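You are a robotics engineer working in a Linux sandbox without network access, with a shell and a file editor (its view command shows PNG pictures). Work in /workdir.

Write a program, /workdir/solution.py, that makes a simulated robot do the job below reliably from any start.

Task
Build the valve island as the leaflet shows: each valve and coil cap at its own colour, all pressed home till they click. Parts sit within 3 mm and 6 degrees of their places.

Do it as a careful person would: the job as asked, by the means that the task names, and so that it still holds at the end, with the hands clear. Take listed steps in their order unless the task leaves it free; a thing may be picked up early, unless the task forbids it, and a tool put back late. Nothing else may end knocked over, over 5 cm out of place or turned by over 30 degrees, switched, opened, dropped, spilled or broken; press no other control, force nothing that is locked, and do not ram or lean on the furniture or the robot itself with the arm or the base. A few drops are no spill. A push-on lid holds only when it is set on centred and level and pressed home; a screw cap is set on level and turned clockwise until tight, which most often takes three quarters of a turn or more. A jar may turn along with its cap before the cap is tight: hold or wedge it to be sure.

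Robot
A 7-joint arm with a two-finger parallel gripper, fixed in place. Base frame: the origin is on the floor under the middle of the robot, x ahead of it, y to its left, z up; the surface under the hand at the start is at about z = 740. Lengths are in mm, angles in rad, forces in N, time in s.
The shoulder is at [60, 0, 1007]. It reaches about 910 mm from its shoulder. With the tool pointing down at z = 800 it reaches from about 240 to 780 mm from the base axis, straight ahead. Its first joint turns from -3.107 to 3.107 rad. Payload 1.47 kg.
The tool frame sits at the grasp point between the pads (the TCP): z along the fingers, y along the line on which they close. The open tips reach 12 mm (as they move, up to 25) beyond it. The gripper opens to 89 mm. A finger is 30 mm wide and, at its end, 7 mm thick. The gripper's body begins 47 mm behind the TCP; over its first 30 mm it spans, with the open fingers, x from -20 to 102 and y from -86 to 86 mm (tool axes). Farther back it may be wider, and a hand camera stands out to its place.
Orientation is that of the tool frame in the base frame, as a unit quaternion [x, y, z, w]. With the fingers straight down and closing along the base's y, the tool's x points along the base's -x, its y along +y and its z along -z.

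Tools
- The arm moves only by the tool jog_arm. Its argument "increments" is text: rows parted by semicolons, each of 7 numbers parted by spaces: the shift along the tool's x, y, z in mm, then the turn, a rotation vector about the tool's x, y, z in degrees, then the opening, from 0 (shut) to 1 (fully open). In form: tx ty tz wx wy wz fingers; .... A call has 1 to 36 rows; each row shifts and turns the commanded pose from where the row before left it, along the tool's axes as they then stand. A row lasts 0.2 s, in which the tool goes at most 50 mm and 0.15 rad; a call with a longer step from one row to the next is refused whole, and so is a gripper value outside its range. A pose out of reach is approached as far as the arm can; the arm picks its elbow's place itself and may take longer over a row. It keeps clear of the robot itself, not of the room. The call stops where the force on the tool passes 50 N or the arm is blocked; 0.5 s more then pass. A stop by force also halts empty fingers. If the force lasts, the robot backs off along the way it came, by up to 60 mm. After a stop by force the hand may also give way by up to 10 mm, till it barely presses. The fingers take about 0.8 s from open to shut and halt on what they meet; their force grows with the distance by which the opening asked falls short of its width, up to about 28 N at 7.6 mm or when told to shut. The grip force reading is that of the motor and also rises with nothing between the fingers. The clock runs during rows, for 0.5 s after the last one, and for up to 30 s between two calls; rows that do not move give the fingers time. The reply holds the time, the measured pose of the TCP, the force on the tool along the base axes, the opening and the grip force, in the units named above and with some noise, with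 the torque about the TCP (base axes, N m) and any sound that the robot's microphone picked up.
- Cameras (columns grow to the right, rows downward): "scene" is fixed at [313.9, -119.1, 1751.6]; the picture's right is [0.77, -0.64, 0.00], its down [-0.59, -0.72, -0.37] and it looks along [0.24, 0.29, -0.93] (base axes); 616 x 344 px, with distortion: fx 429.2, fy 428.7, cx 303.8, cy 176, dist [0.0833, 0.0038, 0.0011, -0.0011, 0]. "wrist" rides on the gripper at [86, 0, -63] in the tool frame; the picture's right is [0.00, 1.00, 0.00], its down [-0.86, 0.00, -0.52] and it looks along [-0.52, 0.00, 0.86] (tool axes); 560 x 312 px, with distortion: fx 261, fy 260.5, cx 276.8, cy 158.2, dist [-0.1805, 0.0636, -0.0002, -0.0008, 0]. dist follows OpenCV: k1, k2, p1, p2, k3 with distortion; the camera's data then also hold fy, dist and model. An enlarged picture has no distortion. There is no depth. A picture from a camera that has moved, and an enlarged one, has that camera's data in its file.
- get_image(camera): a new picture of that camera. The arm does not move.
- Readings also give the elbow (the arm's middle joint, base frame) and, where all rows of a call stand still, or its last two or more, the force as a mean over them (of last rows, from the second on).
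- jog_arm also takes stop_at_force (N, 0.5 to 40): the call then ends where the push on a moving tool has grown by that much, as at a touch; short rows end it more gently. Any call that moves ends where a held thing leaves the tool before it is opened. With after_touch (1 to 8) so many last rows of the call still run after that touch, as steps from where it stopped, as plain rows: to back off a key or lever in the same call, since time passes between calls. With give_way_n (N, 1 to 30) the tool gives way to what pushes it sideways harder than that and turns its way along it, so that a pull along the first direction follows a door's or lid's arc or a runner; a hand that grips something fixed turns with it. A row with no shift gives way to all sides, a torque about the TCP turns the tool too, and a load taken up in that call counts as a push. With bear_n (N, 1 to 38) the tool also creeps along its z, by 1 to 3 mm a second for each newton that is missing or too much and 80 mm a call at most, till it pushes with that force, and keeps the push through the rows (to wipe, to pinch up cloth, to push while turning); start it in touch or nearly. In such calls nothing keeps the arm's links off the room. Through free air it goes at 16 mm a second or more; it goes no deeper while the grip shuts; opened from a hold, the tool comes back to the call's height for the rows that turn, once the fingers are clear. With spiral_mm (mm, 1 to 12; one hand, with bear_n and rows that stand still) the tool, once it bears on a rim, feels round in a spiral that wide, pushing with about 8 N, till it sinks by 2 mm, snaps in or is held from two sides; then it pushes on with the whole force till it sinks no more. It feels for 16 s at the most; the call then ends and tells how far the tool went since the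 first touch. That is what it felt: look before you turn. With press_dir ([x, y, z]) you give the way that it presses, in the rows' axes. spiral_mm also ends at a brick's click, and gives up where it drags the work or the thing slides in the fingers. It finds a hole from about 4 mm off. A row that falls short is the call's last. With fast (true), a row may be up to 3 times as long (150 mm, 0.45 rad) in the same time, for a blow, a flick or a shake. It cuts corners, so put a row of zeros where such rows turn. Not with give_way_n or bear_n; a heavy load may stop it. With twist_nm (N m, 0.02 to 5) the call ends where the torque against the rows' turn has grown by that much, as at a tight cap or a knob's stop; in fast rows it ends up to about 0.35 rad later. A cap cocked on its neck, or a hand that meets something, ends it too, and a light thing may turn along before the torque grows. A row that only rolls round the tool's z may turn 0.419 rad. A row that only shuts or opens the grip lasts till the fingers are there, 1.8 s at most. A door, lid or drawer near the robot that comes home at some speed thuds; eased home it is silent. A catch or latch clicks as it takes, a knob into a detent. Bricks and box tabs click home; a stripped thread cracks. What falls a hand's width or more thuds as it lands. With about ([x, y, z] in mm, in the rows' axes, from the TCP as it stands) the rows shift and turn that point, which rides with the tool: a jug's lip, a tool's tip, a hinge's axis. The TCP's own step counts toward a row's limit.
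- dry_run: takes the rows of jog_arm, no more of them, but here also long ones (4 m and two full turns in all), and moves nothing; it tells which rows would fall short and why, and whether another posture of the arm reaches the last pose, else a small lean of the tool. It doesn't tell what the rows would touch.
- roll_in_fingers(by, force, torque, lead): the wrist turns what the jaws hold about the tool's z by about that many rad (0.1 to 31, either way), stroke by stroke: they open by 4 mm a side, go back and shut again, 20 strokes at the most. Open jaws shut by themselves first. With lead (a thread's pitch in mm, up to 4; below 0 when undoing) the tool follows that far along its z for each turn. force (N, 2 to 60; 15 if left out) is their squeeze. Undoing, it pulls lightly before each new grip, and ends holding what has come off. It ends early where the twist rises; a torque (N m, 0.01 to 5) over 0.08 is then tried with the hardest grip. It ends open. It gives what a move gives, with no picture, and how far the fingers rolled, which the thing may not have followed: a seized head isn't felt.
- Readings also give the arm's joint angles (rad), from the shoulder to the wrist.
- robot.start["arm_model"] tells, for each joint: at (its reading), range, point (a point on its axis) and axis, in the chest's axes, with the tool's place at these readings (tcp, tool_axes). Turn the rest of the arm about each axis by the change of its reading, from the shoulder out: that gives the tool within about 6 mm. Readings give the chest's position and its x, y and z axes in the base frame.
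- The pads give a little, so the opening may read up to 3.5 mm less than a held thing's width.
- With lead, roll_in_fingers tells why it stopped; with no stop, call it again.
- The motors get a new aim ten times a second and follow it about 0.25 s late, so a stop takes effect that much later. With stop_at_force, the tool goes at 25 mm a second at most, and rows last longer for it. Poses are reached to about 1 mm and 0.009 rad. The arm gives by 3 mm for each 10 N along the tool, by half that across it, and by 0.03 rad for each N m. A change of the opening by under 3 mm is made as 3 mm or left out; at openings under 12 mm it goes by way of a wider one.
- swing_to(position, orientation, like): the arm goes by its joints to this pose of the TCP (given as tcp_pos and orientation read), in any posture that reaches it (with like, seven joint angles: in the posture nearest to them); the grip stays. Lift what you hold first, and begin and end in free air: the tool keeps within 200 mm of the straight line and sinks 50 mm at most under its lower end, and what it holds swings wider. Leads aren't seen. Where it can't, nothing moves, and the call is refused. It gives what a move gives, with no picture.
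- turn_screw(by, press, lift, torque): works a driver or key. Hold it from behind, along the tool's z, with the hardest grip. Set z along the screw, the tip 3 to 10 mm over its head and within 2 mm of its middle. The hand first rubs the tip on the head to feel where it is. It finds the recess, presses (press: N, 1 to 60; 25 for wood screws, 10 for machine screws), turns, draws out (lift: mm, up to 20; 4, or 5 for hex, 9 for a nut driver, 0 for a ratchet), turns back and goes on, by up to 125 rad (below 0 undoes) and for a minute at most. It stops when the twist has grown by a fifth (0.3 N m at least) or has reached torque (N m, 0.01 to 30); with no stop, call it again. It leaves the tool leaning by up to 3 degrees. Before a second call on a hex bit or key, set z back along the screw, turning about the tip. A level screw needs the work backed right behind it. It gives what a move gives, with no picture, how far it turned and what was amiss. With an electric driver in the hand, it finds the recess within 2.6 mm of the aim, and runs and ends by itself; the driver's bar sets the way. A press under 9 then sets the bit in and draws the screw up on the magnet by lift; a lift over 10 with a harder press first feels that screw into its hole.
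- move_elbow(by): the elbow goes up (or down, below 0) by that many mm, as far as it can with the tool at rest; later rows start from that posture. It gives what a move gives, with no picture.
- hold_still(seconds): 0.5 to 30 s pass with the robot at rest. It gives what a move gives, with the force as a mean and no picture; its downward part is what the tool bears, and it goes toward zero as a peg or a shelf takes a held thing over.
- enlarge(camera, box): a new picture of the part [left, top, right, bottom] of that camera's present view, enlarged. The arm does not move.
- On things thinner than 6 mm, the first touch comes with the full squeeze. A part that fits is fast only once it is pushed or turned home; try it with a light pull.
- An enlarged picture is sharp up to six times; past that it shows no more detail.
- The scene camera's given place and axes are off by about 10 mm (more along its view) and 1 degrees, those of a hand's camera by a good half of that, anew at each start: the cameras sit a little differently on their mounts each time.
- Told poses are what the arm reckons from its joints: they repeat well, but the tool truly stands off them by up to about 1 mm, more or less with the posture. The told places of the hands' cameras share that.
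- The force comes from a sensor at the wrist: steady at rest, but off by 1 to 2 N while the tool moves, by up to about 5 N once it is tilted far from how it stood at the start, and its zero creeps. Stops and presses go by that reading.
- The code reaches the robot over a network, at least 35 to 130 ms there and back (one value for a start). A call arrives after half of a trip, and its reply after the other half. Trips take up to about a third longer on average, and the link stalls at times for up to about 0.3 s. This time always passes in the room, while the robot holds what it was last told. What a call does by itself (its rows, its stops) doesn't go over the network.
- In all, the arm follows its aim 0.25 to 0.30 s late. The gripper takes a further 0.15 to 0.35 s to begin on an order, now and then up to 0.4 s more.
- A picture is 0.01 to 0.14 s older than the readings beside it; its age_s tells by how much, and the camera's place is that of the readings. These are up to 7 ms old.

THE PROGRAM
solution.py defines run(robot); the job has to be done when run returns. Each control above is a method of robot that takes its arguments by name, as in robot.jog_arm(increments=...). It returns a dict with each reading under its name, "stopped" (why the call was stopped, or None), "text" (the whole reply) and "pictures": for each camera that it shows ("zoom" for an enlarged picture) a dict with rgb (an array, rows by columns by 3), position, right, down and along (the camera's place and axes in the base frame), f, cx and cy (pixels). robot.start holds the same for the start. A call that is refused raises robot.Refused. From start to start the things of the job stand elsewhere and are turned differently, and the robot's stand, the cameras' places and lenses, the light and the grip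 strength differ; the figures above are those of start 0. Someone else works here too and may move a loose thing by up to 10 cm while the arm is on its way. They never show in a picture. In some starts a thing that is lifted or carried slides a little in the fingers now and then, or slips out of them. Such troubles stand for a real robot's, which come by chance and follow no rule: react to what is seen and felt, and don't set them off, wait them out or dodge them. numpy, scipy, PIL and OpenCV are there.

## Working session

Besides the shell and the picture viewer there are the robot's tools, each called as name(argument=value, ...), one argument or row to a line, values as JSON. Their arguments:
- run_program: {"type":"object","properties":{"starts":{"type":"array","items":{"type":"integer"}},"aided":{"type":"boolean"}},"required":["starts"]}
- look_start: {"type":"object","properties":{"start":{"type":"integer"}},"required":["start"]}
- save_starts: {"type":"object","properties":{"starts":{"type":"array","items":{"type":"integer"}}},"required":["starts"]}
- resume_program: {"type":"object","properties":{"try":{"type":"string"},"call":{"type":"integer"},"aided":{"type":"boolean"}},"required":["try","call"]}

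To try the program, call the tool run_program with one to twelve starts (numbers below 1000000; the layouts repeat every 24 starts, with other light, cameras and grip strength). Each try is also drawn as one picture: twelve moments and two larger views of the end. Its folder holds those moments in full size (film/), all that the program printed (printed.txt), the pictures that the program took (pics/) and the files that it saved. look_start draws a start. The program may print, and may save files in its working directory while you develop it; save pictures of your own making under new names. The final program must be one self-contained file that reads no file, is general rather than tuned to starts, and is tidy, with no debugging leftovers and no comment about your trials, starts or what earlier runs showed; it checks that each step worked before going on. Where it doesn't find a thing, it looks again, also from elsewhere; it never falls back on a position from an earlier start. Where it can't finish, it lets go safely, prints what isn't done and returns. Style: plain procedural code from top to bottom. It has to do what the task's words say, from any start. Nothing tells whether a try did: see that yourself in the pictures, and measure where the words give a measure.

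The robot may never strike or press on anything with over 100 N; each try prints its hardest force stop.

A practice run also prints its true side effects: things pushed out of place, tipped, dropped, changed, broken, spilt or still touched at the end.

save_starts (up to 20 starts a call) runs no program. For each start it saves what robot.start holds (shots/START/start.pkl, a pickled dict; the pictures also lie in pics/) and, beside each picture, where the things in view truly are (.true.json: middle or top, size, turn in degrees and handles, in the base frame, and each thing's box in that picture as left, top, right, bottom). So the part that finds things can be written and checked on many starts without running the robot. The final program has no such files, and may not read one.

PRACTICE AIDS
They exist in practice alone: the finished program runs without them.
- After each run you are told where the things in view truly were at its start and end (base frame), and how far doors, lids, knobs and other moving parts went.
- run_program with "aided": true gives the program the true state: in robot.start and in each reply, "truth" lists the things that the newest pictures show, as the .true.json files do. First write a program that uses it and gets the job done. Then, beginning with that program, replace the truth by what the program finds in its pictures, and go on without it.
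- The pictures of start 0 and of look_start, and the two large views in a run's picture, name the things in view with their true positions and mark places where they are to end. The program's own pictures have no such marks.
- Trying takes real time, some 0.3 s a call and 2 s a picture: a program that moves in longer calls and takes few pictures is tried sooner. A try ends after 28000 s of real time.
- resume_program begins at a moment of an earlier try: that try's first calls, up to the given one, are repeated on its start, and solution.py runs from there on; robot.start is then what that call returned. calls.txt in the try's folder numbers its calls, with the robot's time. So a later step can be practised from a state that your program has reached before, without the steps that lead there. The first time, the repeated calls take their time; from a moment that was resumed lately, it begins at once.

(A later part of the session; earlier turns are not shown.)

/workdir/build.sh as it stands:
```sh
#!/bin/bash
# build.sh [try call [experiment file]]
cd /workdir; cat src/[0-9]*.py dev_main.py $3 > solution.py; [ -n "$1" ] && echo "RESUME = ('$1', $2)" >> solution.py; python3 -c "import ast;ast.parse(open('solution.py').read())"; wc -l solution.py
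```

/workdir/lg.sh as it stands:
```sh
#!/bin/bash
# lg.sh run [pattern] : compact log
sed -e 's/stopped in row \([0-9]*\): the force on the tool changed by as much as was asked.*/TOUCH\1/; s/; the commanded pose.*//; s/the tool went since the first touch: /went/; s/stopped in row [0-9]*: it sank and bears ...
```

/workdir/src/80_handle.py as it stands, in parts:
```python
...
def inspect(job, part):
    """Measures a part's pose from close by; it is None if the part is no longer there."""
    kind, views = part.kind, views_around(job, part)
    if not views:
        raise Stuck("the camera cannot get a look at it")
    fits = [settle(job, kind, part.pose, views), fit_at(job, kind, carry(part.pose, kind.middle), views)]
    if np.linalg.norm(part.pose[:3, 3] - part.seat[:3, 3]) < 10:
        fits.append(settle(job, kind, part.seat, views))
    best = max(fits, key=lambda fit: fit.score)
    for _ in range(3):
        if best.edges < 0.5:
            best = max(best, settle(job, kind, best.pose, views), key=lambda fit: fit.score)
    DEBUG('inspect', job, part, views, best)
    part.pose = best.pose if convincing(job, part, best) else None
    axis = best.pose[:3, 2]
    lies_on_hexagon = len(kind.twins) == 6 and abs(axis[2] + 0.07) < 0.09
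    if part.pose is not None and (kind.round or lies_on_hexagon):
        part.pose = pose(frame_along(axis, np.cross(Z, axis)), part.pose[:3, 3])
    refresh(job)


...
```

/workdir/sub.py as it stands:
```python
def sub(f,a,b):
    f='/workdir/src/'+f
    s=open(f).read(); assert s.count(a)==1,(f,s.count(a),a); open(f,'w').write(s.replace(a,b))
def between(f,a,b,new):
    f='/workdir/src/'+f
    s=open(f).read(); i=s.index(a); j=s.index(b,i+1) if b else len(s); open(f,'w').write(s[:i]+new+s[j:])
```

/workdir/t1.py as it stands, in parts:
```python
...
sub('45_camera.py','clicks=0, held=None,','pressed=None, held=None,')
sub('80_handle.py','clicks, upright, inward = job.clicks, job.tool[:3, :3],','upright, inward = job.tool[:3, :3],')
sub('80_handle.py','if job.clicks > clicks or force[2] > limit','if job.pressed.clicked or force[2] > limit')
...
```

```bash
cd /workdir && python3 - <<'E'
from sub import *
sub('80_handle.py','''        if best.edges < 0.5:
            best = max(best, settle''','''        best = max(best, settle''')
E
./lg.sh 054_start256 | sed -n '/^\[137\]/,/^\[256\]/p' | sed 's/stops so far.*/STOPS/' | cut -c1-150
```

```text
[137] inspect: blue valve n3 c0.96 e0.56 
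[137] misfit: 232.7 -28.0 75.8 -84.8 False
[137] move: blue valve cost 2.9 axis [-0. 1. 0.] lean 17/60 w53.7 open 64.0 way 0 at [-228. -130. -17.]
[142] glance: blue valve n1 c0.99 e0.59 near 0.41 far 0.59 moved [-1.9 1.1 -0.5 0.7 1.5 -0.2] FAR
[146] grip: gap 54.0 for 53.7 slack [ 0.4 -0. -0.1 -0. -0. -0. ] F[-0.4, 0.6, 0.2]
[152] glance: blue valve n1 c0.82 e0.51 near 0.51 far 0.55 moved [-0.2 -0. 0.1 0.3 0.2 -0.1]
[154] lowered: [-0.8 0.4 7.9] F[-0.4, 0.5, 0.4] gap 54.0 TOUCH5
[155] push: h 10.4 xy [577. 285.1] d [-1. -0.9 -3.5] F[0.7 0.5 5.8] T[0.08, 0.02, -0.06] rot [ 0.3 -0.2 -0. ]
[156] push: h 10.3 xy [577.3 285.1] d [-2. -1.2 -6.9] F[ 0. 0.7 11.6] T[0.24, 0.14, -0.06] rot [ 0.2 0.3 -0. ]
[157] push: h 10.2 xy [577.2 285. ] d [ -2.7 -1.4 -10.3] F[ 0.1 0.4 15.9] T[0.32, 0.21, -0.03] rot [ 0.4 -0. 0. ]
[158] push: h 10.3 xy [577.3 285.2] d [ -3.3 -1.8 -12.7] F[-1.6 -0.6 20.9] T[0.39, 0.33, -0.02] rot [ 0.2 -0. 0.2]
[160] [0.3, -0.2, -0.1] went[-1.1, -2.4, -4.3] ; SANK
[160] felt: [ 2.5 -0.1 2.5] F[0.3, -0.2, -0.1] gap 54.0 went[-1.1, -2.4, -4.3] ; SANK
[161] push: h 4.9 xy [576.7 281.8] d [-0.7 -0.3 -3.4] F[-2. -1.7 6.8] T[0.02, 0.08, 0.01] rot [ 0.2 -0. 0.1]
[162] push: h 4.7 xy [576.6 281.6] d [-1.7 -0.7 -6.7] F[-2.3 -1.9 13.1] T[0.13, 0.15, -0.04] rot [ 0.6 -0.1 0.1]
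[163] push: h 4.7 xy [576.6 282. ] d [ -2.9 -1.8 -10.2] F[ 0.4 -0.3 16.3] T[0.27, 0.03, -0.1] rot [-0. -0.3 0.2]
[164] push: h 4.1 xy [576.6 281.6] d [ -3.6 -1.8 -13.1] F[-2.6 -2.2 22.7] T[0.33, 0.11, 0.01] rot [ 0.4 -0.6 0. ]
[165] push: h 3.9 xy [576.7 281.6] d [ -4.9 -2.6 -16.4] F[-0.2 -0.6 26.2] T[0.44, -0.02, 0.1] rot [ 0.4 -0.3 0. ]
[166] push: h 3.0 xy [577.1 281.8] d [ -6.1 -3.3 -19. ] F[-0.5 0.1 29.6] T[0.49, 0.0, 0.02] rot [ 0.2 0.1 -0.2]
[167] push: h -0.4 xy [576.8 282.1] d [ -6.7 -3.9 -19.1] F[ 2.7 1.9 29.4] T[0.54, 0.11, -0.25] rot [-0.2 0.5 0.1]
[167] pressed: [ 2.4 -0. -2.9] F[2.5, 2.2, 28.0] gap 54.0 
[176] inspect: blue valve n3 c0.85 e0.60 
[176] misfit: 1.8 3.2 4.3 0.2 False
[180] glance: blue valve n1 c0.85 e0.62 near 0.51 far 0.62 moved [-2.1 0.3 -0.4 0.6 2.2 0.3] FAR
[184] grip: gap 54.0 for 53.7 slack [ 0.8 0. 0.1 0. -0.1 0. ] F[-0.4, 0.5, 0.0]
[185] straightened: [-1.8 -1.9 1.6] [-0.17, -0.06, 0.02] [-1.1 0.6 -0.7 0. -0. -0. ]
[186] push: h 6.9 xy [577.3 303.8] d [-1.6 0.4 -4.2] F[-1.9 -2.8 6.5] T[-0.18, 0.13, 0.02] rot [ 0.2 0. -0. ]
[187] push: h 6.9 xy [577.2 303.8] d [-2.5 -0.4 -7.7] F[-1. -2.6 9.7] T[-0.15, 0.1, -0.01] rot [ 0.2 -0.1 0. ]
[188] push: h 6.8 xy [577.2 303.9] d [ -3.5 -1.3 -11.1] F[-3.2 -3. 15.8] T[-0.19, 0.1, 0.0] rot [ 0.1 -0.2 0. ]
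[189] push: h 6.7 xy [577. 303.8] d [ -4.6 -2.1 -14.5] F[-1.7 -2. 18.1] T[-0.19, 0.07, 0.0] rot [ 0.2 -0.5 0. ]
[190] push: h 6.6 xy [577. 303.9] d [ -5.6 -3. -17.9] F[-2.3 -2. 22.1] T[-0.14, 0.07, -0.01] rot [ 0.1 -0.6 0. ]
[191] push: h 4.7 xy [577.5 304.2] d [ -7.3 -4. -19.5] F[-2.2 -2.1 25.3] T[-0.12, 0.06, -0.09] rot [ 0.2 0.2 -0.2]
[192] push: h 3.5 xy [577.4 304.5] d [ -8.3 -5. -21.8] F[ 0.8 -0.5 25.7] T[-0.13, -0.03, -0.05] rot [ 0.1 -0.4 -0.3]
[193] [-0.2, 0.1, 0.3] STOPS
[193] push: h -1.5 xy [576.7 304.1] d [-4.3 -2.1 1.1] F[ 0.2 -0.4 0.3] T[-0.08, 0.1, 0.03] rot [ 0.3 -0.2 -0.2]
[204] inspect: blue valve n3 c0.86 e0.63 
[204] misfit: 0.5 1.4 0.7 0.1 False
[210] push: h 5.7 xy [587.7 305.5] d [-1.3 -0.8 -3.4] F[ 0.2 -0.1 3.2] T[-0.07, -0.02, -0.02] rot [ 0.1 -0.3 0. ]
[211] push: h 5.6 xy [587.9 305.6] d [-2.2 -1.3 -6.8] F[-0.7 -0.1 8.3] T[-0.07, 0.0, -0.03] rot [ 0.3 -0.2 -0.1]
[212] push: h 5.4 xy [588.3 305.9] d [ -3.5 -2. -10.1] F[ 0.4 0.2 11.2] T[-0.08, -0.07, 0.0] rot [ 0.2 -0.3 -0.1]
[213] push: h 5.1 xy [588.8 305.8] d [ -4.7 -2.3 -13.3] F[ 1.4 0.2 14.3] T[-0.11, -0.1, 0.01] rot [ 0.1 -0.4 -0.3]
[214] push: h 4.5 xy [589.2 305.2] d [ -5.7 -2.1 -16.2] F[ 2.5 0.3 17.2] T[-0.1, -0.07, -0.04] rot [-0.1 -0.1 0.1]
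[215] push: h 4.2 xy [589.5 305.1] d [ -6.3 -2.3 -19.4] F[-0.1 -1.8 23.4] T[-0.14, 0.01, 0.0] rot [ 0.3 -0.2 0. ]
[216] push: h 4.2 xy [589.5 304.9] d [ -7.1 -2.8 -22.9] F[-1. -1.8 27.2] T[-0.14, 0.04, 0.02] rot [ 0.3 -0.1 -0. ]
[217] push: h 4.3 xy [589.7 304.3] d [ -8.3 -2.9 -26.5] F[-1.2 -2.5 31.2] T[-0.15, -0.01, 0.02] rot [-0.1 -0.1 0. ]
[218] push: h 4.2 xy [589.4 304. ] d [ -8.9 -3.4 -29.9] F[-1.6 -2.5 36. ] T[-0.16, 0.03, 0.0] rot [ 0.1 -0.4 -0.1]
[219] [-2.9, -2.0, 40.1] heard: snap ; STOPS
[219] push: h 4.0 xy [589.2 303.9] d [ -9.8 -4.1 -33.2] F[-3.1 -2.5 39.9] T[-0.16, 0.0, 0.0] rot [ 0.2 -0.3 0. ]
[220] top press: [ 1.6 2.2 -0.9] F[-0.1, 0.6, 0.6] gap 0.0 STOPS
[228] inspect: blue valve n3 c0.81 e0.52 
[228] misfit: 0.3 -0.1 0.9 -0.1 True
[236] inspect: red valve n3 c0.99 e0.66 
[236] misfit: 351.5 -25.8 89.6 -29.9 False
[236] move: red valve cost 1.4 axis [0. 1. 0.] lean 45/None w53.7 open 66.0 way 0 at [-309. 64. -12.]
[240] glance: red valve n1 c1.00 e0.66 near 0.66 far 0.71 moved [-0.2 0.4 -0.4 -0.2 0.1 0.2]
[244] grip: gap 57.5 for 53.7 slack [ 0.5 0. -0.2 0. -0.1 0. ] F[-0.1, 0.1, 0.0]
[245] [0.0, 0.5, 0.1] STOPS
[245] PRINT: red valve: the hand met something, or lost what it held
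[254] inspect: red valve n3 c0.98 e0.62 
[254] misfit: 347.8 -25.7 88.9 -9.0 False
[254] move: red valve cost 2.4 axis [0. 1. 0.] lean 41/None w53.7 open 62.0 way 0 at [-306. 64. -14.]
[259] glance: red valve n1 c0.99 e0.63 near 0.63 far 0.67 moved [-0.2 -0.1 -0.3 0.1 -0. -0. ]
[263] grip: gap 54.4 for 53.7 slack [ 0.1 -0. 0.1 0. -0. -0. ] F[0.0, 0.5, 0.1]
[275] inspect: red valve n3 c0.98 e0.56 
[275] misfit: 215.8 -34.3 88.2 -51.0 False
[275] move: red valve cost 2.9 axis [-0. 1. -0.] lean 28/60 w53.7 open 62.0 way 0 at [ 12. -223. -21.]
[279] glance: red valve n1 c0.98 e0.65 near 0.65 far 0.67 moved [ 0.1 0.5 -0.2 0.3 -0.5 -0.3]
[283] grip: gap 54.0 for 53.7 slack [ 0. -0. 0.3 -0. -0. 0. ] F[0.1, 0.5, -0.2]
[288] glance: red valve n1 c0.94 e0.48 near 0.48 far 0.56 moved [ 0.1 -0.1 0.1 0.2 -0.3 -0.1]
[290] lowered: [0.4 0.4 7.5] F[0.8, 0.7, -0.7] gap 54.0 STOPS
[291] push: h 9.8 xy [577.1 242.4] d [-0.8 0.2 -3.3] F[0.9 0.4 4.9] T[0.07, -0.06, -0.1] rot [ 0.4 -0.2 0.1]
[292] push: h 8.7 xy [577.5 242.6] d [-1.9 -0.2 -5.7] F[0. 0.1 8.6] T[0.12, -0.1, -0.14] rot [ 0.2 0.3 -0.1]
[293] push: h 8.6 xy [577.4 242.5] d [-2.6 -0.5 -9.1] F[-0.5 -0.2 13.6] T[0.18, 0.0, -0.22] rot [ 0.4 -0. 0. ]
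[294] push: h 7.1 xy [577. 242.8] d [ -3.1 -1.1 -11.1] F[-1.2 -0.9 17.8] T[0.25, 0.01, -0.33] rot [ 0.2 -0.6 0.1]
[295] push: h 7.1 xy [577.1 242.9] d [ -3.6 -1.5 -12. ] F[ 0.8 0.1 17.5] T[0.28, -0.07, -0.15] rot [-0. -0.3 -0.2]
[296] push: h 7.0 xy [577.4 242.9] d [ -4. -1.6 -13.1] F[-0.3 -0.3 19.4] T[0.27, -0.03, -0.28] rot [-0.1 0. 0.1]
[297] push: h 6.5 xy [577.6 242.7] d [ -5.1 -1.7 -16.1] F[ 0.2 0.1 23.6] T[0.35, -0.04, -0.32] rot [ 0.3 -0.1 -0. ]
[298] [1.9, 1.0, 21.5] heard: snap ; STOPS
[298] push: h 0.9 xy [577.1 242.3] d [ -5.4 -1.7 -14. ] F[ 1.8 0.9 22.3] T[0.25, 0.12, -0.23] rot [0.3 0. 0.1]
[298] pressed: [ 0.6 0.1 -1.6] F[1.9, 1.0, 21.5] gap 54.0 heard: snap ; STOPS
[307] inspect: red valve n3 c0.94 e0.63 
[307] misfit: 0.3 -1.1 0.3 -0.0 True
[316] inspect: yellow valve n3 c0.98 e0.64 
[316] misfit: 222.6 -30.7 71.2 -69.3 False
[316] move: yellow valve cost 6.0 axis [ 0. 1. -0.] lean 19/0 w53.7 open 62.0 way 3 at [-139. 63. -21.]
[321] glance: yellow valve n1 c0.99 e0.55 near 0.55 far 0.59 moved [-0.1 0.1 -0.3 -0. -0.2 -0. ]
[325] grip: gap 54.0 for 53.7 slack [ 0.3 0. 0.4 0. 0. -0. ] F[0.8, -0.6, 0.3]
[329] glance: yellow valve n1 c0.98 e0.45 near 0.45 far 0.44 moved [-0.2 -0.3 -0.2 -0.2 0.1 -0.1]
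[331] set down at: 0.5
[339] inspect: yellow valve n3 c0.97 e0.59 
[339] misfit: 213.6 -34.6 89.8 -13.3 False
[339] move: yellow valve cost 3.0 axis [ 0. 1. -0.] lean 30/60 w53.7 open 62.0 way 0 at [ -16. -211. -21.]
[343] glance: yellow valve n1 c0.00 e0.06 near 0.06 far 0.07 moved [ 0. -0. -0. 0. -0. -0.1]
[343] PRINT: yellow valve: the part is not where it was
[350] inspect: yellow valve n3 c0.00 e0.00 
[391] survey: missing []
[398] inspect: yellow valve n3 c0.98 e0.65 
[398] misfit: 171.4 -34.5 89.7 -36.6 False
[398] move: yellow valve cost 5.5 axis [-0. 1. 0.] lean 1/0 w53.7 open 62.0 way 18 at [ -60. -131. -21.]
[402] glance: yellow valve n1 c0.98 e0.56 near 0.56 far 0.57 moved [ 0.1 0.2 0. -0.1 -0.2 0.1]
[406] grip: gap 54.0 for 53.7 slack [-0.1 -0. -0. -0. 0. -0. ] F[0.2, 0.6, 0.0]
[408] reply: swing_to [0.7, 0.6, 0.2] heard: thud ; STOPS
[408] PRINT: yellow valve: a swing was stopped: the held thing left the tool
[416] inspect: yellow valve n3 c0.97 e0.62 
[416] misfit: 181.4 -34.5 90.4 16.7 False
[416] move: yellow valve cost 5.4 axis [-0. -1. 0.] lean 0/0 w53.7 open 62.0 way 13 at [ -78. -132. -20.]
[421] glance: yellow valve n1 c0.99 e0.54 near 0.54 far 0.57 moved [-0.3 -0.1 -0.2 -0. -0.1 -0. ]
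[425] grip: gap 54.0 for 53.7 slack [0. 0. 0.4 0. 0. 0. ] F[0.4, 0.3, 0.1]
[429] glance: yellow valve n1 c0.99 e0.43 near 0.43 far 0.53 moved [-0.1 -0. -0.2 0. -0.2 0.1]
[431] set down at: 0.1
[440] inspect: yellow valve n3 c0.97 e0.59 
[440] misfit: 215.0 -34.5 89.9 28.9 False
[440] move: yellow valve cost 3.0 axis [-0. -1. 0.] lean 45/45 w53.7 open 62.0 way 0 at [ -25. -181. -21.]
[444] glance: yellow valve n1 c0.98 e0.64 near 0.64 far 0.65 moved [-0.7 0.6 -0.5 0.1 0.2 -0.1]
[448] grip: gap 54.0 for 53.7 slack [-0.7 -0. 0.7 0. 0.2 0. ] F[-0.2, 0.3, 0.3]
[453] glance: yellow valve n1 c0.90 e0.59 near 0.59 far 0.59 moved [ 0.1 0.2 0.2 -0.1 0. 0.1]
[455] lowered: [0.3 0.2 8.3] F[0.8, 0.3, -0.3] gap 54.0 STOPS
[456] push: h 10.5 xy [577.3 200.5] d [-1. 0.1 -3.2] F[-0.8 -1. 5.5] T[-0.03, 0.01, -0.06] rot [0.1 0.1 0. ]
[457] push: h 9.8 xy [577.3 200.1] d [-1.9 0. -6. ] F[-0.4 -0.8 9.1] T[0.06, -0.02, -0.13] rot [ 0.3 -0.2 0. ]
[458] push: h 8.2 xy [577. 200.1] d [-2.5 -0.4 -7.9] F[-1.4 -0.1 13.8] T[0.1, 0.04, -0.3] rot [ 0.1 -0.4 0.2]
[459] push: h 7.7 xy [577. 200.2] d [ -3.6 -0.8 -10.9] F[-0.3 0.5 16.7] T[0.21, 0.01, -0.12] rot [ 0.2 -0.3 -0. ]
[460] push: h 7.3 xy [577.6 200.4] d [ -4.6 -1. -12.2] F[-1. 0.4 18.6] T[0.19, -0.02, -0.08] rot [-0.1 0. 0.1]
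[461] push: h 6.9 xy [577.5 200.1] d [ -5.5 -1. -15.3] F[-1.2 0.3 23.3] T[0.28, 0.01, -0.1] rot [ 0.2 -0.2 -0.1]
[462] [2.8, 2.0, 19.9] heard: snap ; STOPS
[462] push: h 2.4 xy [577. 200.5] d [ -6. -1.6 -14.3] F[ 2.3 1.9 20.7] T[0.08, -0.05, -0.36] rot [ 0.2 -0.2 -0.3]
[462] pressed: [ 0.3 -0.1 -0.1] F[2.8, 2.0, 19.9] gap 54.0 heard: snap ; STOPS
[472] inspect: yellow valve n3 c0.94 e0.64 
[472] misfit: 0.4 -0.2 0.2 -0.1 True
[478] inspect: coil n3 c0.87 e0.58 
[478] misfit: 393.8 -61.7 90.8 -176.4 False
[478] move: coil cost 9.4 axis [-0. 0. 1.] lean 1/0 w26.2 open 34.0 way 6 at [304. 104. -20.]
[482] glance: coil n1 c0.97 e0.63 near 0.63 far 0.66 moved [-0.5 -0.2 -0.3 -0.1 0.1 0.1]
[486] grip: gap 26.0 for 26.2 slack [ 0.2 -0. -0.3 0. -0.1 0. ] F[0.4, 0.2, 0.3]
[491] glance: coil n1 c0.95 e0.56 near 0.34 far 0.56 moved [-1.4 -0. -0.7 -0.1 0.8 0.1] FAR
[493] set down at: 0.2
[502] inspect: coil n3 c0.86 e0.64 
[502] misfit: 206.4 -61.6 90.0 91.1 False
[502] move: coil cost 6.8 axis [-0. -1. -0.] lean 30/60 w28.1 open 36.0 way 1 at [ -38. -192. -21.]
[506] glance: coil n1 c0.94 e0.62 near 0.62 far 0.69 moved [-0.4 -0.4 -0.2 -0.1 0.1 -0.1]
[510] grip: gap 27.9 for 28.1 slack [-0. 0. -0.3 -0. 0.1 0. ] F[0.5, 0.0, 0.4]
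[515] glance: coil n1 c0.92 e0.64 near 0.64 far 0.68 moved [-0.4 -0. -0.4 -0.1 0.2 0. ]
[517] set down at: -1.2
[526] inspect: coil n3 c0.89 e0.63 
[526] misfit: 208.4 -60.5 1.0 -0.7 False
[526] move: coil cost 0.5 axis [ 1. -0. -0.] lean 1/0 w24.0 open 32.0 way 0 at [ -25. -194. -32.]
[530] glance: coil n1 c0.96 e0.63 near 0.63 far 0.64 moved [-0.1 0.3 -0.1 0.1 -0. -0. ]
[534] grip: gap 23.9 for 24.0 slack [-0.1 -0. 0. 0. -0.1 -0. ] F[0.4, 0.3, 0.5]
[535] [0.4, 0.2, 0.2] STOPS
[535] PRINT: coil: the hand met something, or lost what it held
[544] inspect: coil n3 c0.10 e0.15 
[585] survey: missing []
[592] inspect: coil n3 c0.87 e0.64 
[592] misfit: 118.4 -60.3 178.7 85.4 False
[592] move: coil cost 9.2 axis [-1. 0. 0.] lean 29/60 w24.0 open 32.0 way 8 at [ -40. -106. -6.]
[596] glance: coil n1 c0.95 e0.70 near 0.70 far 0.73 moved [-0. -0.2 -0. -0. -0.1 -0. ]
[600] grip: gap 23.9 for 24.0 slack [-0.4 -0. 1.3 -0. -0.1 0. ] F[0.7, 0.3, 0.7]
[606] glance: coil n1 c0.93 e0.60 near 0.60 far 0.67 moved [ 0. 0. 0.1 -0. -0.1 0. ]
[608] set down at: -1.1
[616] inspect: coil n3 c0.82 e0.59 
[616] misfit: 214.5 -59.2 89.7 89.7 False
[616] move: coil cost 4.9 axis [ 1. -0. -0.] lean 60/30 w24.0 open 32.0 way 5 at [ -30. -199. -18.]
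[622] glance: coil n1 c0.87 e0.64 near 0.41 far 0.64 moved [-0.9 1.2 -0.7 0.5 -0.1 0.2] FAR
[626] grip: gap 23.9 for 24.0 slack [ 0.4 -0. -0. -0. -0.1 0. ] F[0.4, 0.2, 0.5]
[631] glance: coil n1 c0.91 e0.65 near 0.65 far 0.66 moved [-0.1 0. -0. -0. 0.1 0. ]
[633] set down at: 0.2
[641] inspect: coil n3 c0.88 e0.67 
[641] misfit: 214.1 -60.6 0.3 89.6 False
[641] move: coil cost 0.6 axis [ 1. 0. -0.] lean 0/0 w24.0 open 32.0 way 0 at [ -16. -198. -33.]
[645] glance: coil n1 c0.97 e0.62 near 0.62 far 0.68 moved [-0.3 0.2 -0.2 0.1 0.1 -0.1]
[649] grip: gap 23.9 for 24.0 slack [-0.1 -0. 0.1 0. -0.2 0. ] F[0.1, 0.3, 0.4]
[653] glance: coil n1 c0.91 e0.49 near 0.49 far 0.60 moved [ 0.3 -0.1 0.2 -0. -0.1 -0. ]
[655] lowered: [0. 0.5 1.1] F[0.1, 0.1, 0.9] gap 23.9 STOPS
[656] push: h 3.5 xy [586.6 348. ] d [-1.1 -0.3 -3.4] F[0.7 0.1 4.4] T[-0.08, -0.03, -0.03] rot [ 0. -0.3 -0. ]
[657] push: h 3.5 xy [586.6 348. ] d [-1.7 -0.8 -6.9] F[-0.9 -0.1 9.8] T[-0.16, 0.04, -0.03] rot [ 0.1 -0.5 -0. ]
[658] push: h 3.6 xy [586.8 348.1] d [-2.5 -1.2 -9.3] F[-0.9 -1.3 12. ] T[-0.24, -0.11, -0.05] rot [ 0.1 -0.1 -0.1]
[659] push: h 3.5 xy [586.6 348.2] d [ -2.7 -1.6 -10. ] F[-0.1 -0.2 12.6] T[-0.2, -0.15, -0.03] rot [ 0. -0.5 -0.1]
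[659] pressed: [-0.1 0.2 1. ] F[0.4, 0.1, 12.2] gap 23.9 STOPS
[669] inspect: coil n3 c0.87 e0.71 
[669] misfit: 0.2 -0.3 0.7 -0.1 False
[675] inspect: coil n3 c0.88 e0.63 
[675] misfit: 184.5 -51.3 0.4 -17.7 False
[675] move: coil cost 1.5 axis [ 1. 0. -0.] lean 0/0 w24.0 open 32.0 way 0 at [156. 57. -23.]
[680] glance: coil n1 c0.90 e0.58 near 0.58 far 0.58 moved [-0.4 -0.3 -0.1 -0.1 0.1 -0. ]
[684] grip: gap 23.9 for 24.0 slack [-0.3 -0. -0.3 0. 0.1 0. ] F[0.1, 0.3, 0.5]
[689] glance: coil n1 c0.94 e0.62 near 0.62 far 0.62 moved [-0.3 -0.2 -0.1 -0.1 0.1 -0. ]
[691] lowered: [0.1 0.1 0.4] F[0.4, 0.3, 0.8] gap 23.9 STOPS
[692] push: h 2.9 xy [586.7 303.8] d [-0.7 -0.1 -3.5] F[ 0.4 -0.1 4.3] T[0.0, 0.07, -0.03] rot [ 0.2 -0.2 0. ]
[693] push: h 2.8 xy [586.8 304.2] d [-1.5 -1. -6.9] F[-1.1 -1.1 10.1] T[-0.04, 0.26, -0.01] rot [ 0.1 -0.1 0.6]
[694] push: h 2.7 xy [586.8 304.2] d [-2.2 -1.4 -8.9] F[-1.6 -1.1 12.5] T[-0.03, 0.3, 0.04] rot [ 0. 0.1 -0.1]
[694] pressed: [-0.1 0. 0.2] F[-1.1, -0.8, 12.3] gap 23.9 STOPS
[703] inspect: coil n3 c0.84 e0.69 
[703] misfit: 1.1 -0.2 0.6 -0.7 False
[709] inspect: coil n3 c0.89 e0.63 
[709] misfit: 272.5 -51.4 0.7 -82.8 False
[709] move: coil cost 1.5 axis [1. 0. 0.] lean 1/0 w24.0 open 32.0 way 0 at [294. 14. -23.]
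< truncated lines 196-227 >
... gap 18.9 for 19.0 slack [-0.3 -0. -0.5 -0. 0.1 0. ] F[0.2, 0.2, 0.2]
[792] glance: green cap n1 c0.58 e0.55 near 0.55 far 0.62 moved [-0.3 0.1 -0.2 0. 0. -0. ]
[794] lowered: [0.4 0.1 1.5] F[0.3, 0.0, 0.8] gap 18.9 STOPS
[795] push: h 3.8 xy [582. 345.3] d [-0.7 -0.1 -3.3] F[ 0.4 -0.5 3.3] T[-0.04, 0.08, -0.03] rot [ 0.1 -0.2 -0.1]
[796] push: h 3.5 xy [582.1 345.3] d [-1.5 -0.7 -6.5] F[-2. -2.1 8.9] T[-0.11, 0.12, -0.03] rot [ 0.2 -0.3 -0.1]
[797] push: h 3.5 xy [582.2 345.3] d [ -2.6 -1.4 -10. ] F[ 0. -0.8 11.7] T[-0.03, 0.03, -0.04] rot [-0.1 -0.3 0.4]
[798] push: h 3.3 xy [582. 345.1] d [ -3.2 -1.8 -13.3] F[-0.5 -0.8 15.4] T[-0.01, 0.06, -0.02] rot [ 0.5 -0.5 -0.1]
[799] push: h 3.1 xy [582.1 345.3] d [ -3.9 -2.5 -15.7] F[-1.3 -2.3 18.8] T[-0.03, 0.02, -0.03] rot [-0. -0.4 -0.1]
[800] [-0.3, -0.5, 21.2] heard: snap ; STOPS
[800] push: h 2.1 xy [582.2 345.1] d [ -5. -3.1 -18.2] F[-0.7 -1. 20.9] T[0.0, -0.01, -0.04] rot [0.1 0.1 0. ]
[800] pressed: [ 0.6 0.1 -0.4] F[-0.3, -0.5, 21.2] gap 18.5 heard: snap ; STOPS
[810] inspect: green cap n3 c0.99 e0.61 
[810] misfit: 0.3 0.3 1.1 0 True
[817] inspect: blue cap n3 c1.00 e0.63 
[817] misfit: 269.1 -77.7 0.5 0 False
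[817] move: blue cap cost 1.4 axis [ 1. -0. 0.] lean 1/0 w19.0 open 26.0 way 0 at [237. -65. -23.]
[821] glance: blue cap n1 c0.99 e0.48 near 0.48 far 0.52 moved [-0.1 0.1 -0.1 0. 0. 0. ]
[825] grip: gap 18.9 for 19.0 slack [ 0. -0. 0.3 0. 0. -0. ] F[0.4, 0.3, 0.0]
[829] glance: blue cap n1 c0.95 e0.60 near 0.60 far 0.61 moved [-0.1 0.1 0. 0. 0. -0. ]
[831] lowered: [-0.1 0.7 1.7] F[0.4, 0.0, 0.7] gap 18.9 STOPS
[832] push: h 4.1 xy [581.7 301.2] d [-1.3 -0.5 -3.4] F[0.9 0.2 3.5] T[-0.03, 0.04, -0.04] rot [ 0.1 -0.2 -0. ]
[833] push: h 3.9 xy [581.9 301.3] d [-2.2 -1. -6.7] F[-1.8 -1.4 9.4] T[-0.06, 0.07, -0.04] rot [ 0.1 -0.3 -0. ]
[834] push: h 3.9 xy [582. 301.3] d [ -3.3 -1.6 -10.2] F[ 0. -0.6 12.5] T[0.01, 0.04, -0.03] rot [-0.1 -0.1 -0.1]
[835] push: h 3.7 xy [581.9 301.2] d [ -4. -2. -13.5] F[-0.2 -0.9 17. ] T[0.0, -0.01, -0.04] rot [ 0. -0.6 -0.1]
[836] push: h 3.8 xy [582.3 301.1] d [ -4.8 -2.3 -15.1] F[-1.2 -1.2 18.8] T[-0.02, -0.05, -0.04] rot [0.1 0.1 0.3]
[837] [-0.3, -1.2, 20.6] heard: snap ; STOPS
[837] push: h 2.4 xy [581.9 300.4] d [ -5.3 -2.1 -17.2] F[-0.6 -1.3 20.6] T[-0.02, -0.05, -0.04] rot [ 0.1 -0.3 -0. ]
[837] pressed: [ 0.7 0.8 -0.1] F[-0.3, -1.2, 20.6] gap 18.9 heard: snap ; STOPS
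[847] inspect: blue cap n3 c1.00 e0.67 
[847] misfit: 0.8 0.3 2.0 0 True
[853] inspect: red cap n3 c1.00 e0.64 
[853] misfit: 273.0 -77.8 2.2 0 False
[853] move: red cap cost 1.5 axis [ 1. -0. -0.] lean 2/0 w19.0 open 26.0 way 0 at [287. -57. -23.]
[858] glance: red cap n1 c1.00 e0.56 near 0.56 far 0.62 moved [-0.1 -0. -0.1 -0. 0. 0. ]
[862] grip: gap 18.5 for 19.0 slack [ 0.2 0. -0.1 0. -0.1 0. ] F[0.4, -0.1, 0.2]
[866] glance: red cap n1 c0.98 e0.53 near 0.53 far 0.62 moved [-0.2 0.1 -0.2 0. 0. -0. ]
[868] lowered: [0.2 0.1 1.5] F[0.5, 0.0, 0.7] gap 18.5 STOPS
[869] push: h 3.8 xy [581.7 257. ] d [-0.9 -0.1 -3.3] F[-1.9 -0.9 4.7] T[-0.06, 0.11, -0.04] rot [-0.1 -0.1 0. ]
[870] push: h 3.6 xy [581.7 256.8] d [-2. -0.4 -6.6] F[-2.6 -1.8 10. ] T[-0.02, 0.12, -0.03] rot [ 0.4 -0. 0. ]
[871] push: h 3.5 xy [581.5 256.8] d [ -3. -1.1 -10. ] F[-0.8 -0.4 12.7] T[0.0, 0.05, -0.03] rot [ 0.3 -0.4 0. ]
[872] push: h 3.4 xy [581.5 257. ] d [ -4. -1.7 -13.4] F[-0.1 -0.5 16.1] T[0.01, 0.01, -0.03] rot [-0. -0.4 0. ]
[873] push: h 3.3 xy [581.6 256.9] d [ -4.6 -1.9 -15.4] F[-1.8 -1.3 19.3] T[0.0, 0.02, -0.04] rot [ 0.3 -0.2 0. ]
[874] [-1.6, -1.7, 22.6] heard: snap ; STOPS
[874] push: h 1.6 xy [581.6 256.7] d [ -5.7 -2.2 -17.2] F[-1.8 -1.7 22.5] T[0.04, -0.04, -0.05] rot [-0.1 -0.3 -0.1]
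[874] pressed: [ 0.5 0.1 -0.9] F[-1.6, -1.7, 22.6] gap 18.5 heard: snap ; STOPS
[882] refused: [ 0.3 -0.5 0.1 2.8 -0.3 -0.4 0.4] [-0.7 -0.7 1.2 2.8 -0.7 -0.4 0.1]
[884] inspect: red cap n3 c1.00 e0.66 
[884] misfit: 0.1 -0.4 0.7 0 True
[891] inspect: yellow cap n3 c0.85 e0.70 
[891] misfit: 65.0 -84.1 19.8 0 False
[891] move: yellow cap cost 2.0 axis [1. 0. 0.] lean 5/15 w19.0 open 26.0 way 0 at [ 82. -51. -29.]
[896] glance: yellow cap n1 c0.71 e0.61 near 0.61 far 0.64 moved [-0.2 0. -0.1 -0. 0.1 -0. ]
[900] grip: gap 18.9 for 19.0 slack [-0.6 0. -0.1 -0. -0. 0. ] F[0.3, -0.3, -0.1]
[905] glance: yellow cap n1 c0.81 e0.60 near 0.37 far 0.60 moved [-1.6 -0.1 -1.6 -0.1 2. -0. ] FAR
[907] lowered: [0.2 0.2 6.7] F[0.3, 0.0, 0.3] gap 18.9 STOPS
[908] push: h 8.1 xy [587.6 217. ] d [-0.5 0.4 -2.4] F[ 0.7 -0.1 2.6] T[-0.06, 0.03, -0.01] rot [ 0.1 -0.1 -0. ]
[909] push: h 3.3 xy [587.1 217.2] d [-0.8 -0.1 -1.1] F[ 3. 0.4 -1.2] T[-0.06, -0.01, -0.01] rot [ 0.1 -0.1 -0. ]
[910] push: h 2.9 xy [587.2 217.6] d [-1.2 -0.7 -4.2] F[-0.1 -0.8 6.3] T[-0.01, 0.09, -0.01] rot [ 0. -0.3 0. ]
[911] push: h 2.8 xy [587.3 217.5] d [-2.1 -1.1 -7.6] F[-0.2 0.5 9.8] T[0.0, 0.05, -0.02] rot [ 0.2 -0.1 0.1]
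[912] push: h 2.8 xy [587.5 217.6] d [ -3.2 -1.4 -11.1] F[-0.9 -0.4 13.8] T[-0.03, 0.09, -0.02] rot [ 0.2 -0.3 0. ]
[913] push: h 2.8 xy [587.7 217.6] d [ -4.4 -1.8 -14.6] F[-1.1 -0.9 18.6] T[0.0, 0.14, -0.01] rot [-0. -0.2 -0. ]
[914] push: h 2.6 xy [587.8 217.2] d [ -5.4 -1.8 -17.9] F[-1. -0.8 22.2] T[0.0, 0.1, -0.01] rot [ 0.1 -0.4 0. ]
[915] push: h 1.2 xy [587.8 216.8] d [ -6.4 -1.9 -20. ] F[ 0.2 -0.3 23.8] T[-0.03, 0.04, -0.02] rot [-0.2 -0.1 -0.1]
[916] push: h 0.1 xy [587.9 216.8] d [ -7.3 -2.2 -22.4] F[-2. -0.8 28.3] T[-0.1, 0.11, -0.01] rot [ 0.2 0.1 -0.1]
[917] [-0.2, -0.2, 30.9] heard: snap ; STOPS
[917] push: h -0.7 xy [587.3 216.5] d [ -7.9 -2.3 -25.1] F[-0.6 0. 30.8] T[-0.17, 0.23, 0.0] rot [ 0. 0. -0.1]
[917] pressed: [ 1.2 -0.6 -3.2] F[-0.2, -0.2, 30.9] gap 18.9 heard: snap ; STOPS
[918] [0.7, 0.1, 2.0] heard: pop ; STOPS
[926] inspect: yellow cap n3 c1.00 e0.71 
[926] misfit: 0.3 1.1 1.1 0 True
[933] inspect: silencer n3 c0.96 e0.51 
[933] misfit: 214.0 -41.6 94.3 9.6 False
[933] move: silencer cost 11.2 axis [0. 0. 1.] lean 16/16 w36.0 open 44.0 way 5 at [243. 203. -24.]
[937] glance: silencer n1 c0.98 e0.62 near 0.62 far 0.64 moved [-0.2 -0.1 -0.1 -0. 0. 0. ]
[941] grip: gap 35.9 for 36.0 slack [ 0.1 -0. 0.5 0. 0.2 0. ] F[0.4, 0.1, 0.4]
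[943] reply: swing_to [-0.6, 1.3, 1.2] heard: thud ; STOPS
[943] PRINT: silencer: a swing was stopped: the held thing left the tool
[952] inspect: silencer n3 c0.00 e0.00 
[993] survey: missing []
[1000] inspect: silencer n3 c0.97 e0.58 
[1000] misfit: 125.9 -41.6 94.3 -27.1 False
[1000] move: silencer cost 10.1 axis [ 1. 0. -0.] lean 11/11 w15.0 open 22.0 way 8 at [ 46. -101. -24.]
[1004] glance: silencer n1 c0.93 e0.48 near 0.48 far 0.55 moved [ 0.1 0.1 0.1 -0. -0. 0. ]
[1008] grip: gap 16.8 for 15.0 slack [0.5 0. 0.5 0. 0.1 0. ] F[0.0, -0.2, 0.0]
[1012] glance: silencer n1 c0.95 e0.55 near 0.55 far 0.58 moved [-0.2 0. -0.1 -0. 0.1 0. ]
[1014] set down at: -1.3
[1023] inspect: silencer n3 c0.94 e0.49 
[1023] misfit: 216.3 -41.6 94.3 0.1 False
[1023] move: silencer cost 5.8 axis [1. 0. 0.] lean 49/45 w13.4 open 22.0 way 0 at [ -1. -153. -24.]
[1027] glance: silencer n1 c0.97 e0.50 near 0.50 far 0.60 moved [-0.2 0.5 -0.2 0.1 0. -0.1]
[1031] grip: gap 12.4 for 13.4 slack [-0.1 -0. 0.4 -0. 0.2 0. ] F[0.4, 0.1, 0.1]
[1036] glance: silencer n1 c0.89 e0.44 near 0.44 far 0.59 moved [-0.1 0.1 -0.1 0. 0. 0. ]
[1038] lowered: [0.4 0.4 1.2] F[0.8, -0.1, 0.4] gap 12.4 STOPS
[1039] push: h 3.4 xy [606.1 154.1] d [-1.2 0.2 -2.9] F[ 0.3 -0.8 4.7] T[0.09, 0.14, 0.05] rot [ 0.1 -0.1 -0. ]
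[1039] pressed: [0.4 0.5 0.9] F[0.7, -1.0, 4.5] gap 12.4 STOPS
[1048] inspect: silencer n3 c0.98 e0.62 
[1048] misfit: 0.3 0.6 1.2 0.8 False
[1052] glance: silencer n1 c1.00 e0.63 near 0.63 far 0.67 moved [-0.1 -0.2 -0.1 -0.1 -0. -0. ]
[1056] grip: gap 14.7 for 17.3 slack [ 0.5 -0. 0. 0. -0. 0. ] F[0.8, 0.2, 0.1]
[1057] straightened: [ 1.6 0.7 -0.2] [0.04, 0.04, -0.03] [ 0.6 0.1 -0.5 0. 0. 0. ]
[1058] push: h 2.9 xy [594. 173.4] d [-0.7 0.2 -2.8] F[0.4 0.2 3.9] T[0.03, 0.05, -0.04] rot [-0.1 -0.2 -0. ]
[1059] push: h 2.8 xy [594.4 173.4] d [-1.8 0. -6.2] F[-1.5 -0.6 8.6] T[0.0, 0.09, -0.03] rot [0.3 0. 0.1]
[1060] push: h 2.6 xy [594.5 173.6] d [-3. -0.5 -9.5] F[-0.6 0.3 12. ] T[0.01, 0.1, -0.03] rot [-0.1 -0.2 0.1]
[1061] push: h 2.3 xy [594.6 173.7] d [ -4.1 -0.8 -12.7] F[-3. -1. 18.4] T[-0.01, 0.1, -0.03] rot [ 0. -0.3 0.1]
[1062] push: h 1.8 xy [594.8 173.5] d [ -5.6 -1. -15.7] F[-2. -0.6 21.4] T[-0.05, 0.14, -0.02] rot [ 0.3 -0.2 0.1]
[1063] push: h 1.7 xy [594.8 173.6] d [ -6.7 -1.5 -19.1] F[-3.6 -1.4 28.3] T[0.04, 0.3, -0.04] rot [ 0. -0.2 -0.4]
[1064] push: h 1.7 xy [594.8 173.7] d [ -8.2 -2.1 -22.6] F[-2.4 -0.8 29.6] T[-0.02, 0.16, -0.07] rot [ 0.1 -0.1 0. ]
[1065] push: h 1.7 xy [594.8 173.7] d [ -9.4 -2.4 -26.1] F[-2.5 -1.2 35.1] T[-0.04, 0.35, -0.05] rot [ 0.1 -0.1 0. ]
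[1066] push: h 1.7 xy [594.8 173.7] d [-10.5 -2.8 -28.9] F[-2.9 -1.5 40.7] T[0.01, 0.41, -0.04] rot [0. 0. 0.]
[1075] inspect: silencer n3 c0.98 e0.62 
[1075] misfit: 0.8 -0.0 0.4 0.3 False
[1082] push: h 4.2 xy [593.7 174.1] d [-1.3 -0.3 -3.4] F[-0.1 0.1 6.1] T[0.01, 0.07, -0.04] rot [ 0. -0.3 0. ]
[1083] push: h 4.1 xy [594. 174.1] d [-2.5 -0.5 -6.8] F[-0.9 -0.1 10. ] T[0.03, 0.03, -0.04] rot [ 0.1 -0.5 0. ]
[1084] push: h 4.1 xy [594.1 174.1] d [ -3.5 -0.8 -10.3] F[ 0.4 -0.2 13.2] T[-0.01, 0.03, -0.05] rot [ 0.3 -0.2 -0. ]
[1085] push: h 4.1 xy [594.5 174.5] d [ -4.7 -1.4 -13.8] F[-2.3 -0.9 19.5] T[-0.03, 0.18, -0.05] rot [-0.1 -0.2 0. ]
[1086] push: h 4.0 xy [594.5 174.2] d [ -5.9 -1.5 -17.2] F[-1.8 -0.2 22.9] T[0.0, 0.15, -0.04] rot [ 0.4 -0.2 -0. ]
[1087] [-4.5, -1.7, 28.4] heard: snap ; STOPS
[1087] push: h 3.2 xy [594.1 174.3] d [ -6.6 -1.9 -19.9] F[-5. -1.7 28.5] T[0.0, 0.18, -0.03] rot [-0.1 0.1 0. ]
[1088] top press: [-0.1 0.6 -0.7] F[0.2, 0.0, 0.7] gap 0.0 STOPS
[1097] inspect: silencer n3 c0.96 e0.66 
[1097] misfit: 0.3 -0.9 0.8 -0.9 True
[1103] inspect: silencer n3 c0.97 e0.61 
[1103] misfit: 173.3 -41.6 94.2 16.3 False
[1103] move: silencer cost 9.5 axis [ 1. -0. -0.] lean 4/4 w15.0 open 22.0 way 5 at [183. 142. -24.]
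[1108] glance: silencer n1 c0.97 e0.59 near 0.59 far 0.60 moved [-0.2 0.3 -0.1 0. 0. 0. ]
[1112] grip: gap 16.8 for 15.0 slack [-0.3 -0. -0. -0. 0.1 -0. ] F[0.6, -0.1, 0.0]
[1117] glance: silencer n1 c0.94 e0.59 near 0.59 far 0.59 moved [ 0.1 0. 0.1 0. -0. 0. ]
[1119] set down at: -1.5
[1128] inspect: silencer n3 c0.95 e0.49 
[1128] misfit: 187.5 -41.5 94.0 29.5 False
[1128] move: silencer cost 5.8 axis [ 1. -0. 0.] lean 49/45 w13.4 open 22.0 way 0 at [ 16. -170. -24.]
[1133] glance: silencer n1 c0.96 e0.56 near 0.56 far 0.57 moved [-0. 0.4 -0. 0. 0. -0. ]
[1137] grip: gap 12.4 for 13.4 slack [ 0.3 -0. 0.2 -0. 0.2 -0. ] F[0.4, -0.1, -0.4]
[1144] glance: silencer n1 c0.94 e0.49 near 0.49 far 0.56 moved [-0.2 -0. -0.1 0. 0. -0. ]
[1146] lowered: [-0.8 -0.3 9.7] F[0.3, -0.4, 0.8] gap 12.4 STOPS
[1147] push: h 12.0 xy [548.1 154.5] d [-0.4 -0.8 -2.6] F[-1. 0. 5.6] T[0.17, 0.04, 0.08] rot [ 0.4 -0.2 0.1]
[1149] [0.2, -0.5, 1.5] went[1.0, -2.4, -9.8] ; STOPS
[1149] felt: [ 1.7 1. -0.2] F[0.2, -0.5, 1.5] gap 12.4 went[1.0, -2.4, -9.8] ; STOPS
[1150] push: h 2.0 xy [549.5 152.2] d [-0.7 -0.2 -2. ] F[-0.9 -0.5 4.2] T[0.16, 0.04, 0.11] rot [ 0.2 -0.2 0.1]
[1150] pressed: [ 1.7 1.1 -0.5] F[-0.5, -0.6, 3.8] gap 12.4 STOPS
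[1159] inspect: silencer n3 c0.95 e0.68 
[1159] misfit: 0.6 0.2 0.2 -6.0 False
[1163] glance: silencer n1 c0.97 e0.55 near 0.55 far 0.68 moved [-0.3 0.2 -0.1 0.1 0.1 0. ]
[1167] grip: gap 14.7 for 17.3 slack [ 0.1 -0. -0.4 -0. 0.1 0. ] F[1.4, -2.7, 0.0]
[1168] straightened: [ 1.3 -2.1 -0.3] [-0.02, 0.09, -0.05] [0. 0.1 0.5 0. 0. 0. ]
[1169] push: h 2.5 xy [551.1 168.8] d [-0.8 0. -2.8] F[-1.9 -0.4 4.5] T[-0.02, 0.09, -0.05] rot [ 0. -0.1 -0. ]
[1170] push: h 2.4 xy [551.2 168.9] d [-2.1 -0.4 -6.2] F[-1.8 -0.7 9. ] T[0.02, 0.1, -0.05] rot [-0.1 -0.3 -0.1]
[1171] push: h 2.3 xy [551.2 168.8] d [-3.2 -0.7 -9.6] F[-3.4 -1.2 15.2] T[0.02, 0.03, -0.05] rot [ 0.1 -0.3 0.3]
[1172] [-1.1, -3.8, 18.3] heard: snap ; STOPS
[1172] push: h 1.1 xy [551. 168.6] d [ -4.4 -0.9 -11.9] F[-2.5 -1.1 18.3] T[0.03, 0.01, -0.06] rot [-0.1 -0.1 -0.2]
[1182] inspect: silencer n3 c0.96 e0.63 
[1182] misfit: 0.4 -0.9 0.3 -0.1 True
[1188] inspect: elbow n3 c0.87 e0.51 
[1188] misfit: 121.2 -39.5 89.2 -77.3 False
[1188] move: elbow cost 3.8 axis [ 1. -0. 0.] lean 29/60 w16.1 open 24.0 way 0 at [-164. -120. -23.]
[1192] glance: elbow n1 c0.91 e0.43 near 0.43 far 0.57 moved [ 0.1 -0.1 0.1 -0. -0.1 -0. ]
[1196] grip: gap 16.0 for 16.1 slack [ 0.3 0. 0.1 -0. 0. -0. ] F[0.7, -0.2, 0.3]
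[1203] glance: elbow n1 c0.84 e0.55 near 0.55 far 0.61 moved [ 0.3 0.2 0.2 0.1 -0.1 0. ]
[1205] lowered: [ 0.8 -0.3 7.1] F[0.9, -1.2, -0.3] gap 16.0 STOPS
[1206] push: h 6.1 xy [552.7 393.8] d [ 0.5 -0.1 0. ] F[ 0.8 -1. 0.3] T[0.04, 0.04, 0.03] rot [-0.1 0. 0.1]
[1207] push: h 3.2 xy [552.5 393.3] d [ 0.2 -0.2 -0.5] F[1.2 0.4 0.3] T[0.07, 0.03, 0.05] rot [ 0.1 -0. 0.2]
[1208] push: h 2.5 xy [552.4 393.3] d [-0.2 -0.6 -3.2] F[0.3 0.5 3.6] T[0.05, 0.0, 0.04] rot [ 0.3 -0.3 0. ]
[1209] push: h 2.4 xy [552.2 393.5] d [-0.2 -0.9 -4.2] F[0.6 0. 5.2] T[0.04, -0.02, 0.04] rot [-0.1 -0.5 0.1]
[1209] pressed: [ 0.9 -1.7 -0.1] F[1.0, -0.4, 4.8] gap 16.0 STOPS
[1218] inspect: elbow n3 c0.87 e0.60 
[1218] misfit: 0.2 -0.2 1.2 0.5 False
[1222] glance: elbow n1 c0.83 e0.64 near 0.42 far 0.64 moved [-1. 1.2 -0.6 0.5 0.3 0.6] FAR
[1226] grip: gap 27.3 for 28.3 slack [-0.2 -0. -0.3 0. 0.1 0. ] F[0.7, -0.2, 0.3]
[1227] straightened: [ 1.4 -1.7 0.2] [0.0, 0.12, -0.04] [-0.8 0.2 -0.2 -0. -0. 0. ]
[1228] push: h 1.9 xy [570.7 393.2] d [-0.8 0.1 -2.6] F[ 0. -2.8 4. ] T[-0.06, 0.12, -0.05] rot [-0.1 -0.1 -0. ]
[1229] push: h 1.8 xy [570.9 393. ] d [-1.7 -0.6 -6. ] F[-0.6 -2.7 7.7] T[-0.11, 0.16, -0.04] rot [ 0.3 -0. 0.3]
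[1230] push: h 1.6 xy [570.5 393.2] d [-2.1 -1.8 -9.3] F[ 0.2 -2. 11.5] T[-0.06, 0.11, -0.05] rot [ 0.1 -0.4 -0.2]
[1231] push: h 1.5 xy [570.8 393. ] d [ -3.1 -2.4 -12.7] F[ 0. -1.4 14.8] T[-0.04, 0.11, -0.04] rot [ 0.2 -0.1 -0.2]
[1232] push: h 1.4 xy [570.8 393. ] d [ -3.8 -3.1 -16.1] F[-1.2 -2.1 18.5] T[-0.08, 0.12, -0.04] rot [ 0.3 -0.2 0.3]
[1233] [0.2, -2.3, 21.6] heard: snap ; STOPS
[1233] push: h 0.5 xy [571.4 393.4] d [ -5.3 -4.3 -18.7] F[-0.5 -2.1 21.3] T[0.09, 0.18, 0.15] rot [ 0.2 -0. 0.2]
[1243] inspect: elbow n3 c0.86 e0.63 
[1243] misfit: 0.6 -0.7 1.5 0.2 True
[1249] inspect: coil n3 c0.86 e0.67 
[1249] misfit: 0.5 -0.2 1.0 0.1 False
[1255] inspect: coil n3 c0.87 e0.68 
[1255] misfit: 0.7 0.4 0.3 0.6 False
[1262] inspect: coil n3 c0.87 e0.67 
[1262] misfit: 0.5 -0.4 0.5 -0.1 False
[1270] inspect: coil n3 c0.83 e0.68 
[1270] misfit: 0.9 -0.0 0.5 -0.7 False
[1278] inspect: green cap n3 c1.00 e0.63 
[1278] misfit: 0.2 -0.0 1.0 0 True
[1284] inspect: blue cap n3 c0.99 e0.64 
[1284] misfit: 0.5 0.2 1.0 0 True
[1290] inspect: red cap n3 c1.00 e0.65 
[1290] misfit: 0.6 -0.3 1.8 0 True
[1297] inspect: yellow cap n3 c1.00 e0.73 
[1297] misfit: 0.7 1.1 0.5 0 True
[1299] PRINT: The valve island is built.
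```

```bash
cd /workdir && sed -i 's/^sed -e /sed -e "s\/stops so far[^;]*\/\/" -e /' lg.sh && rm -rf src_ctx10a && cp -r src src_ctx10a && ./build.sh
```

```text
2088 solution.py
```

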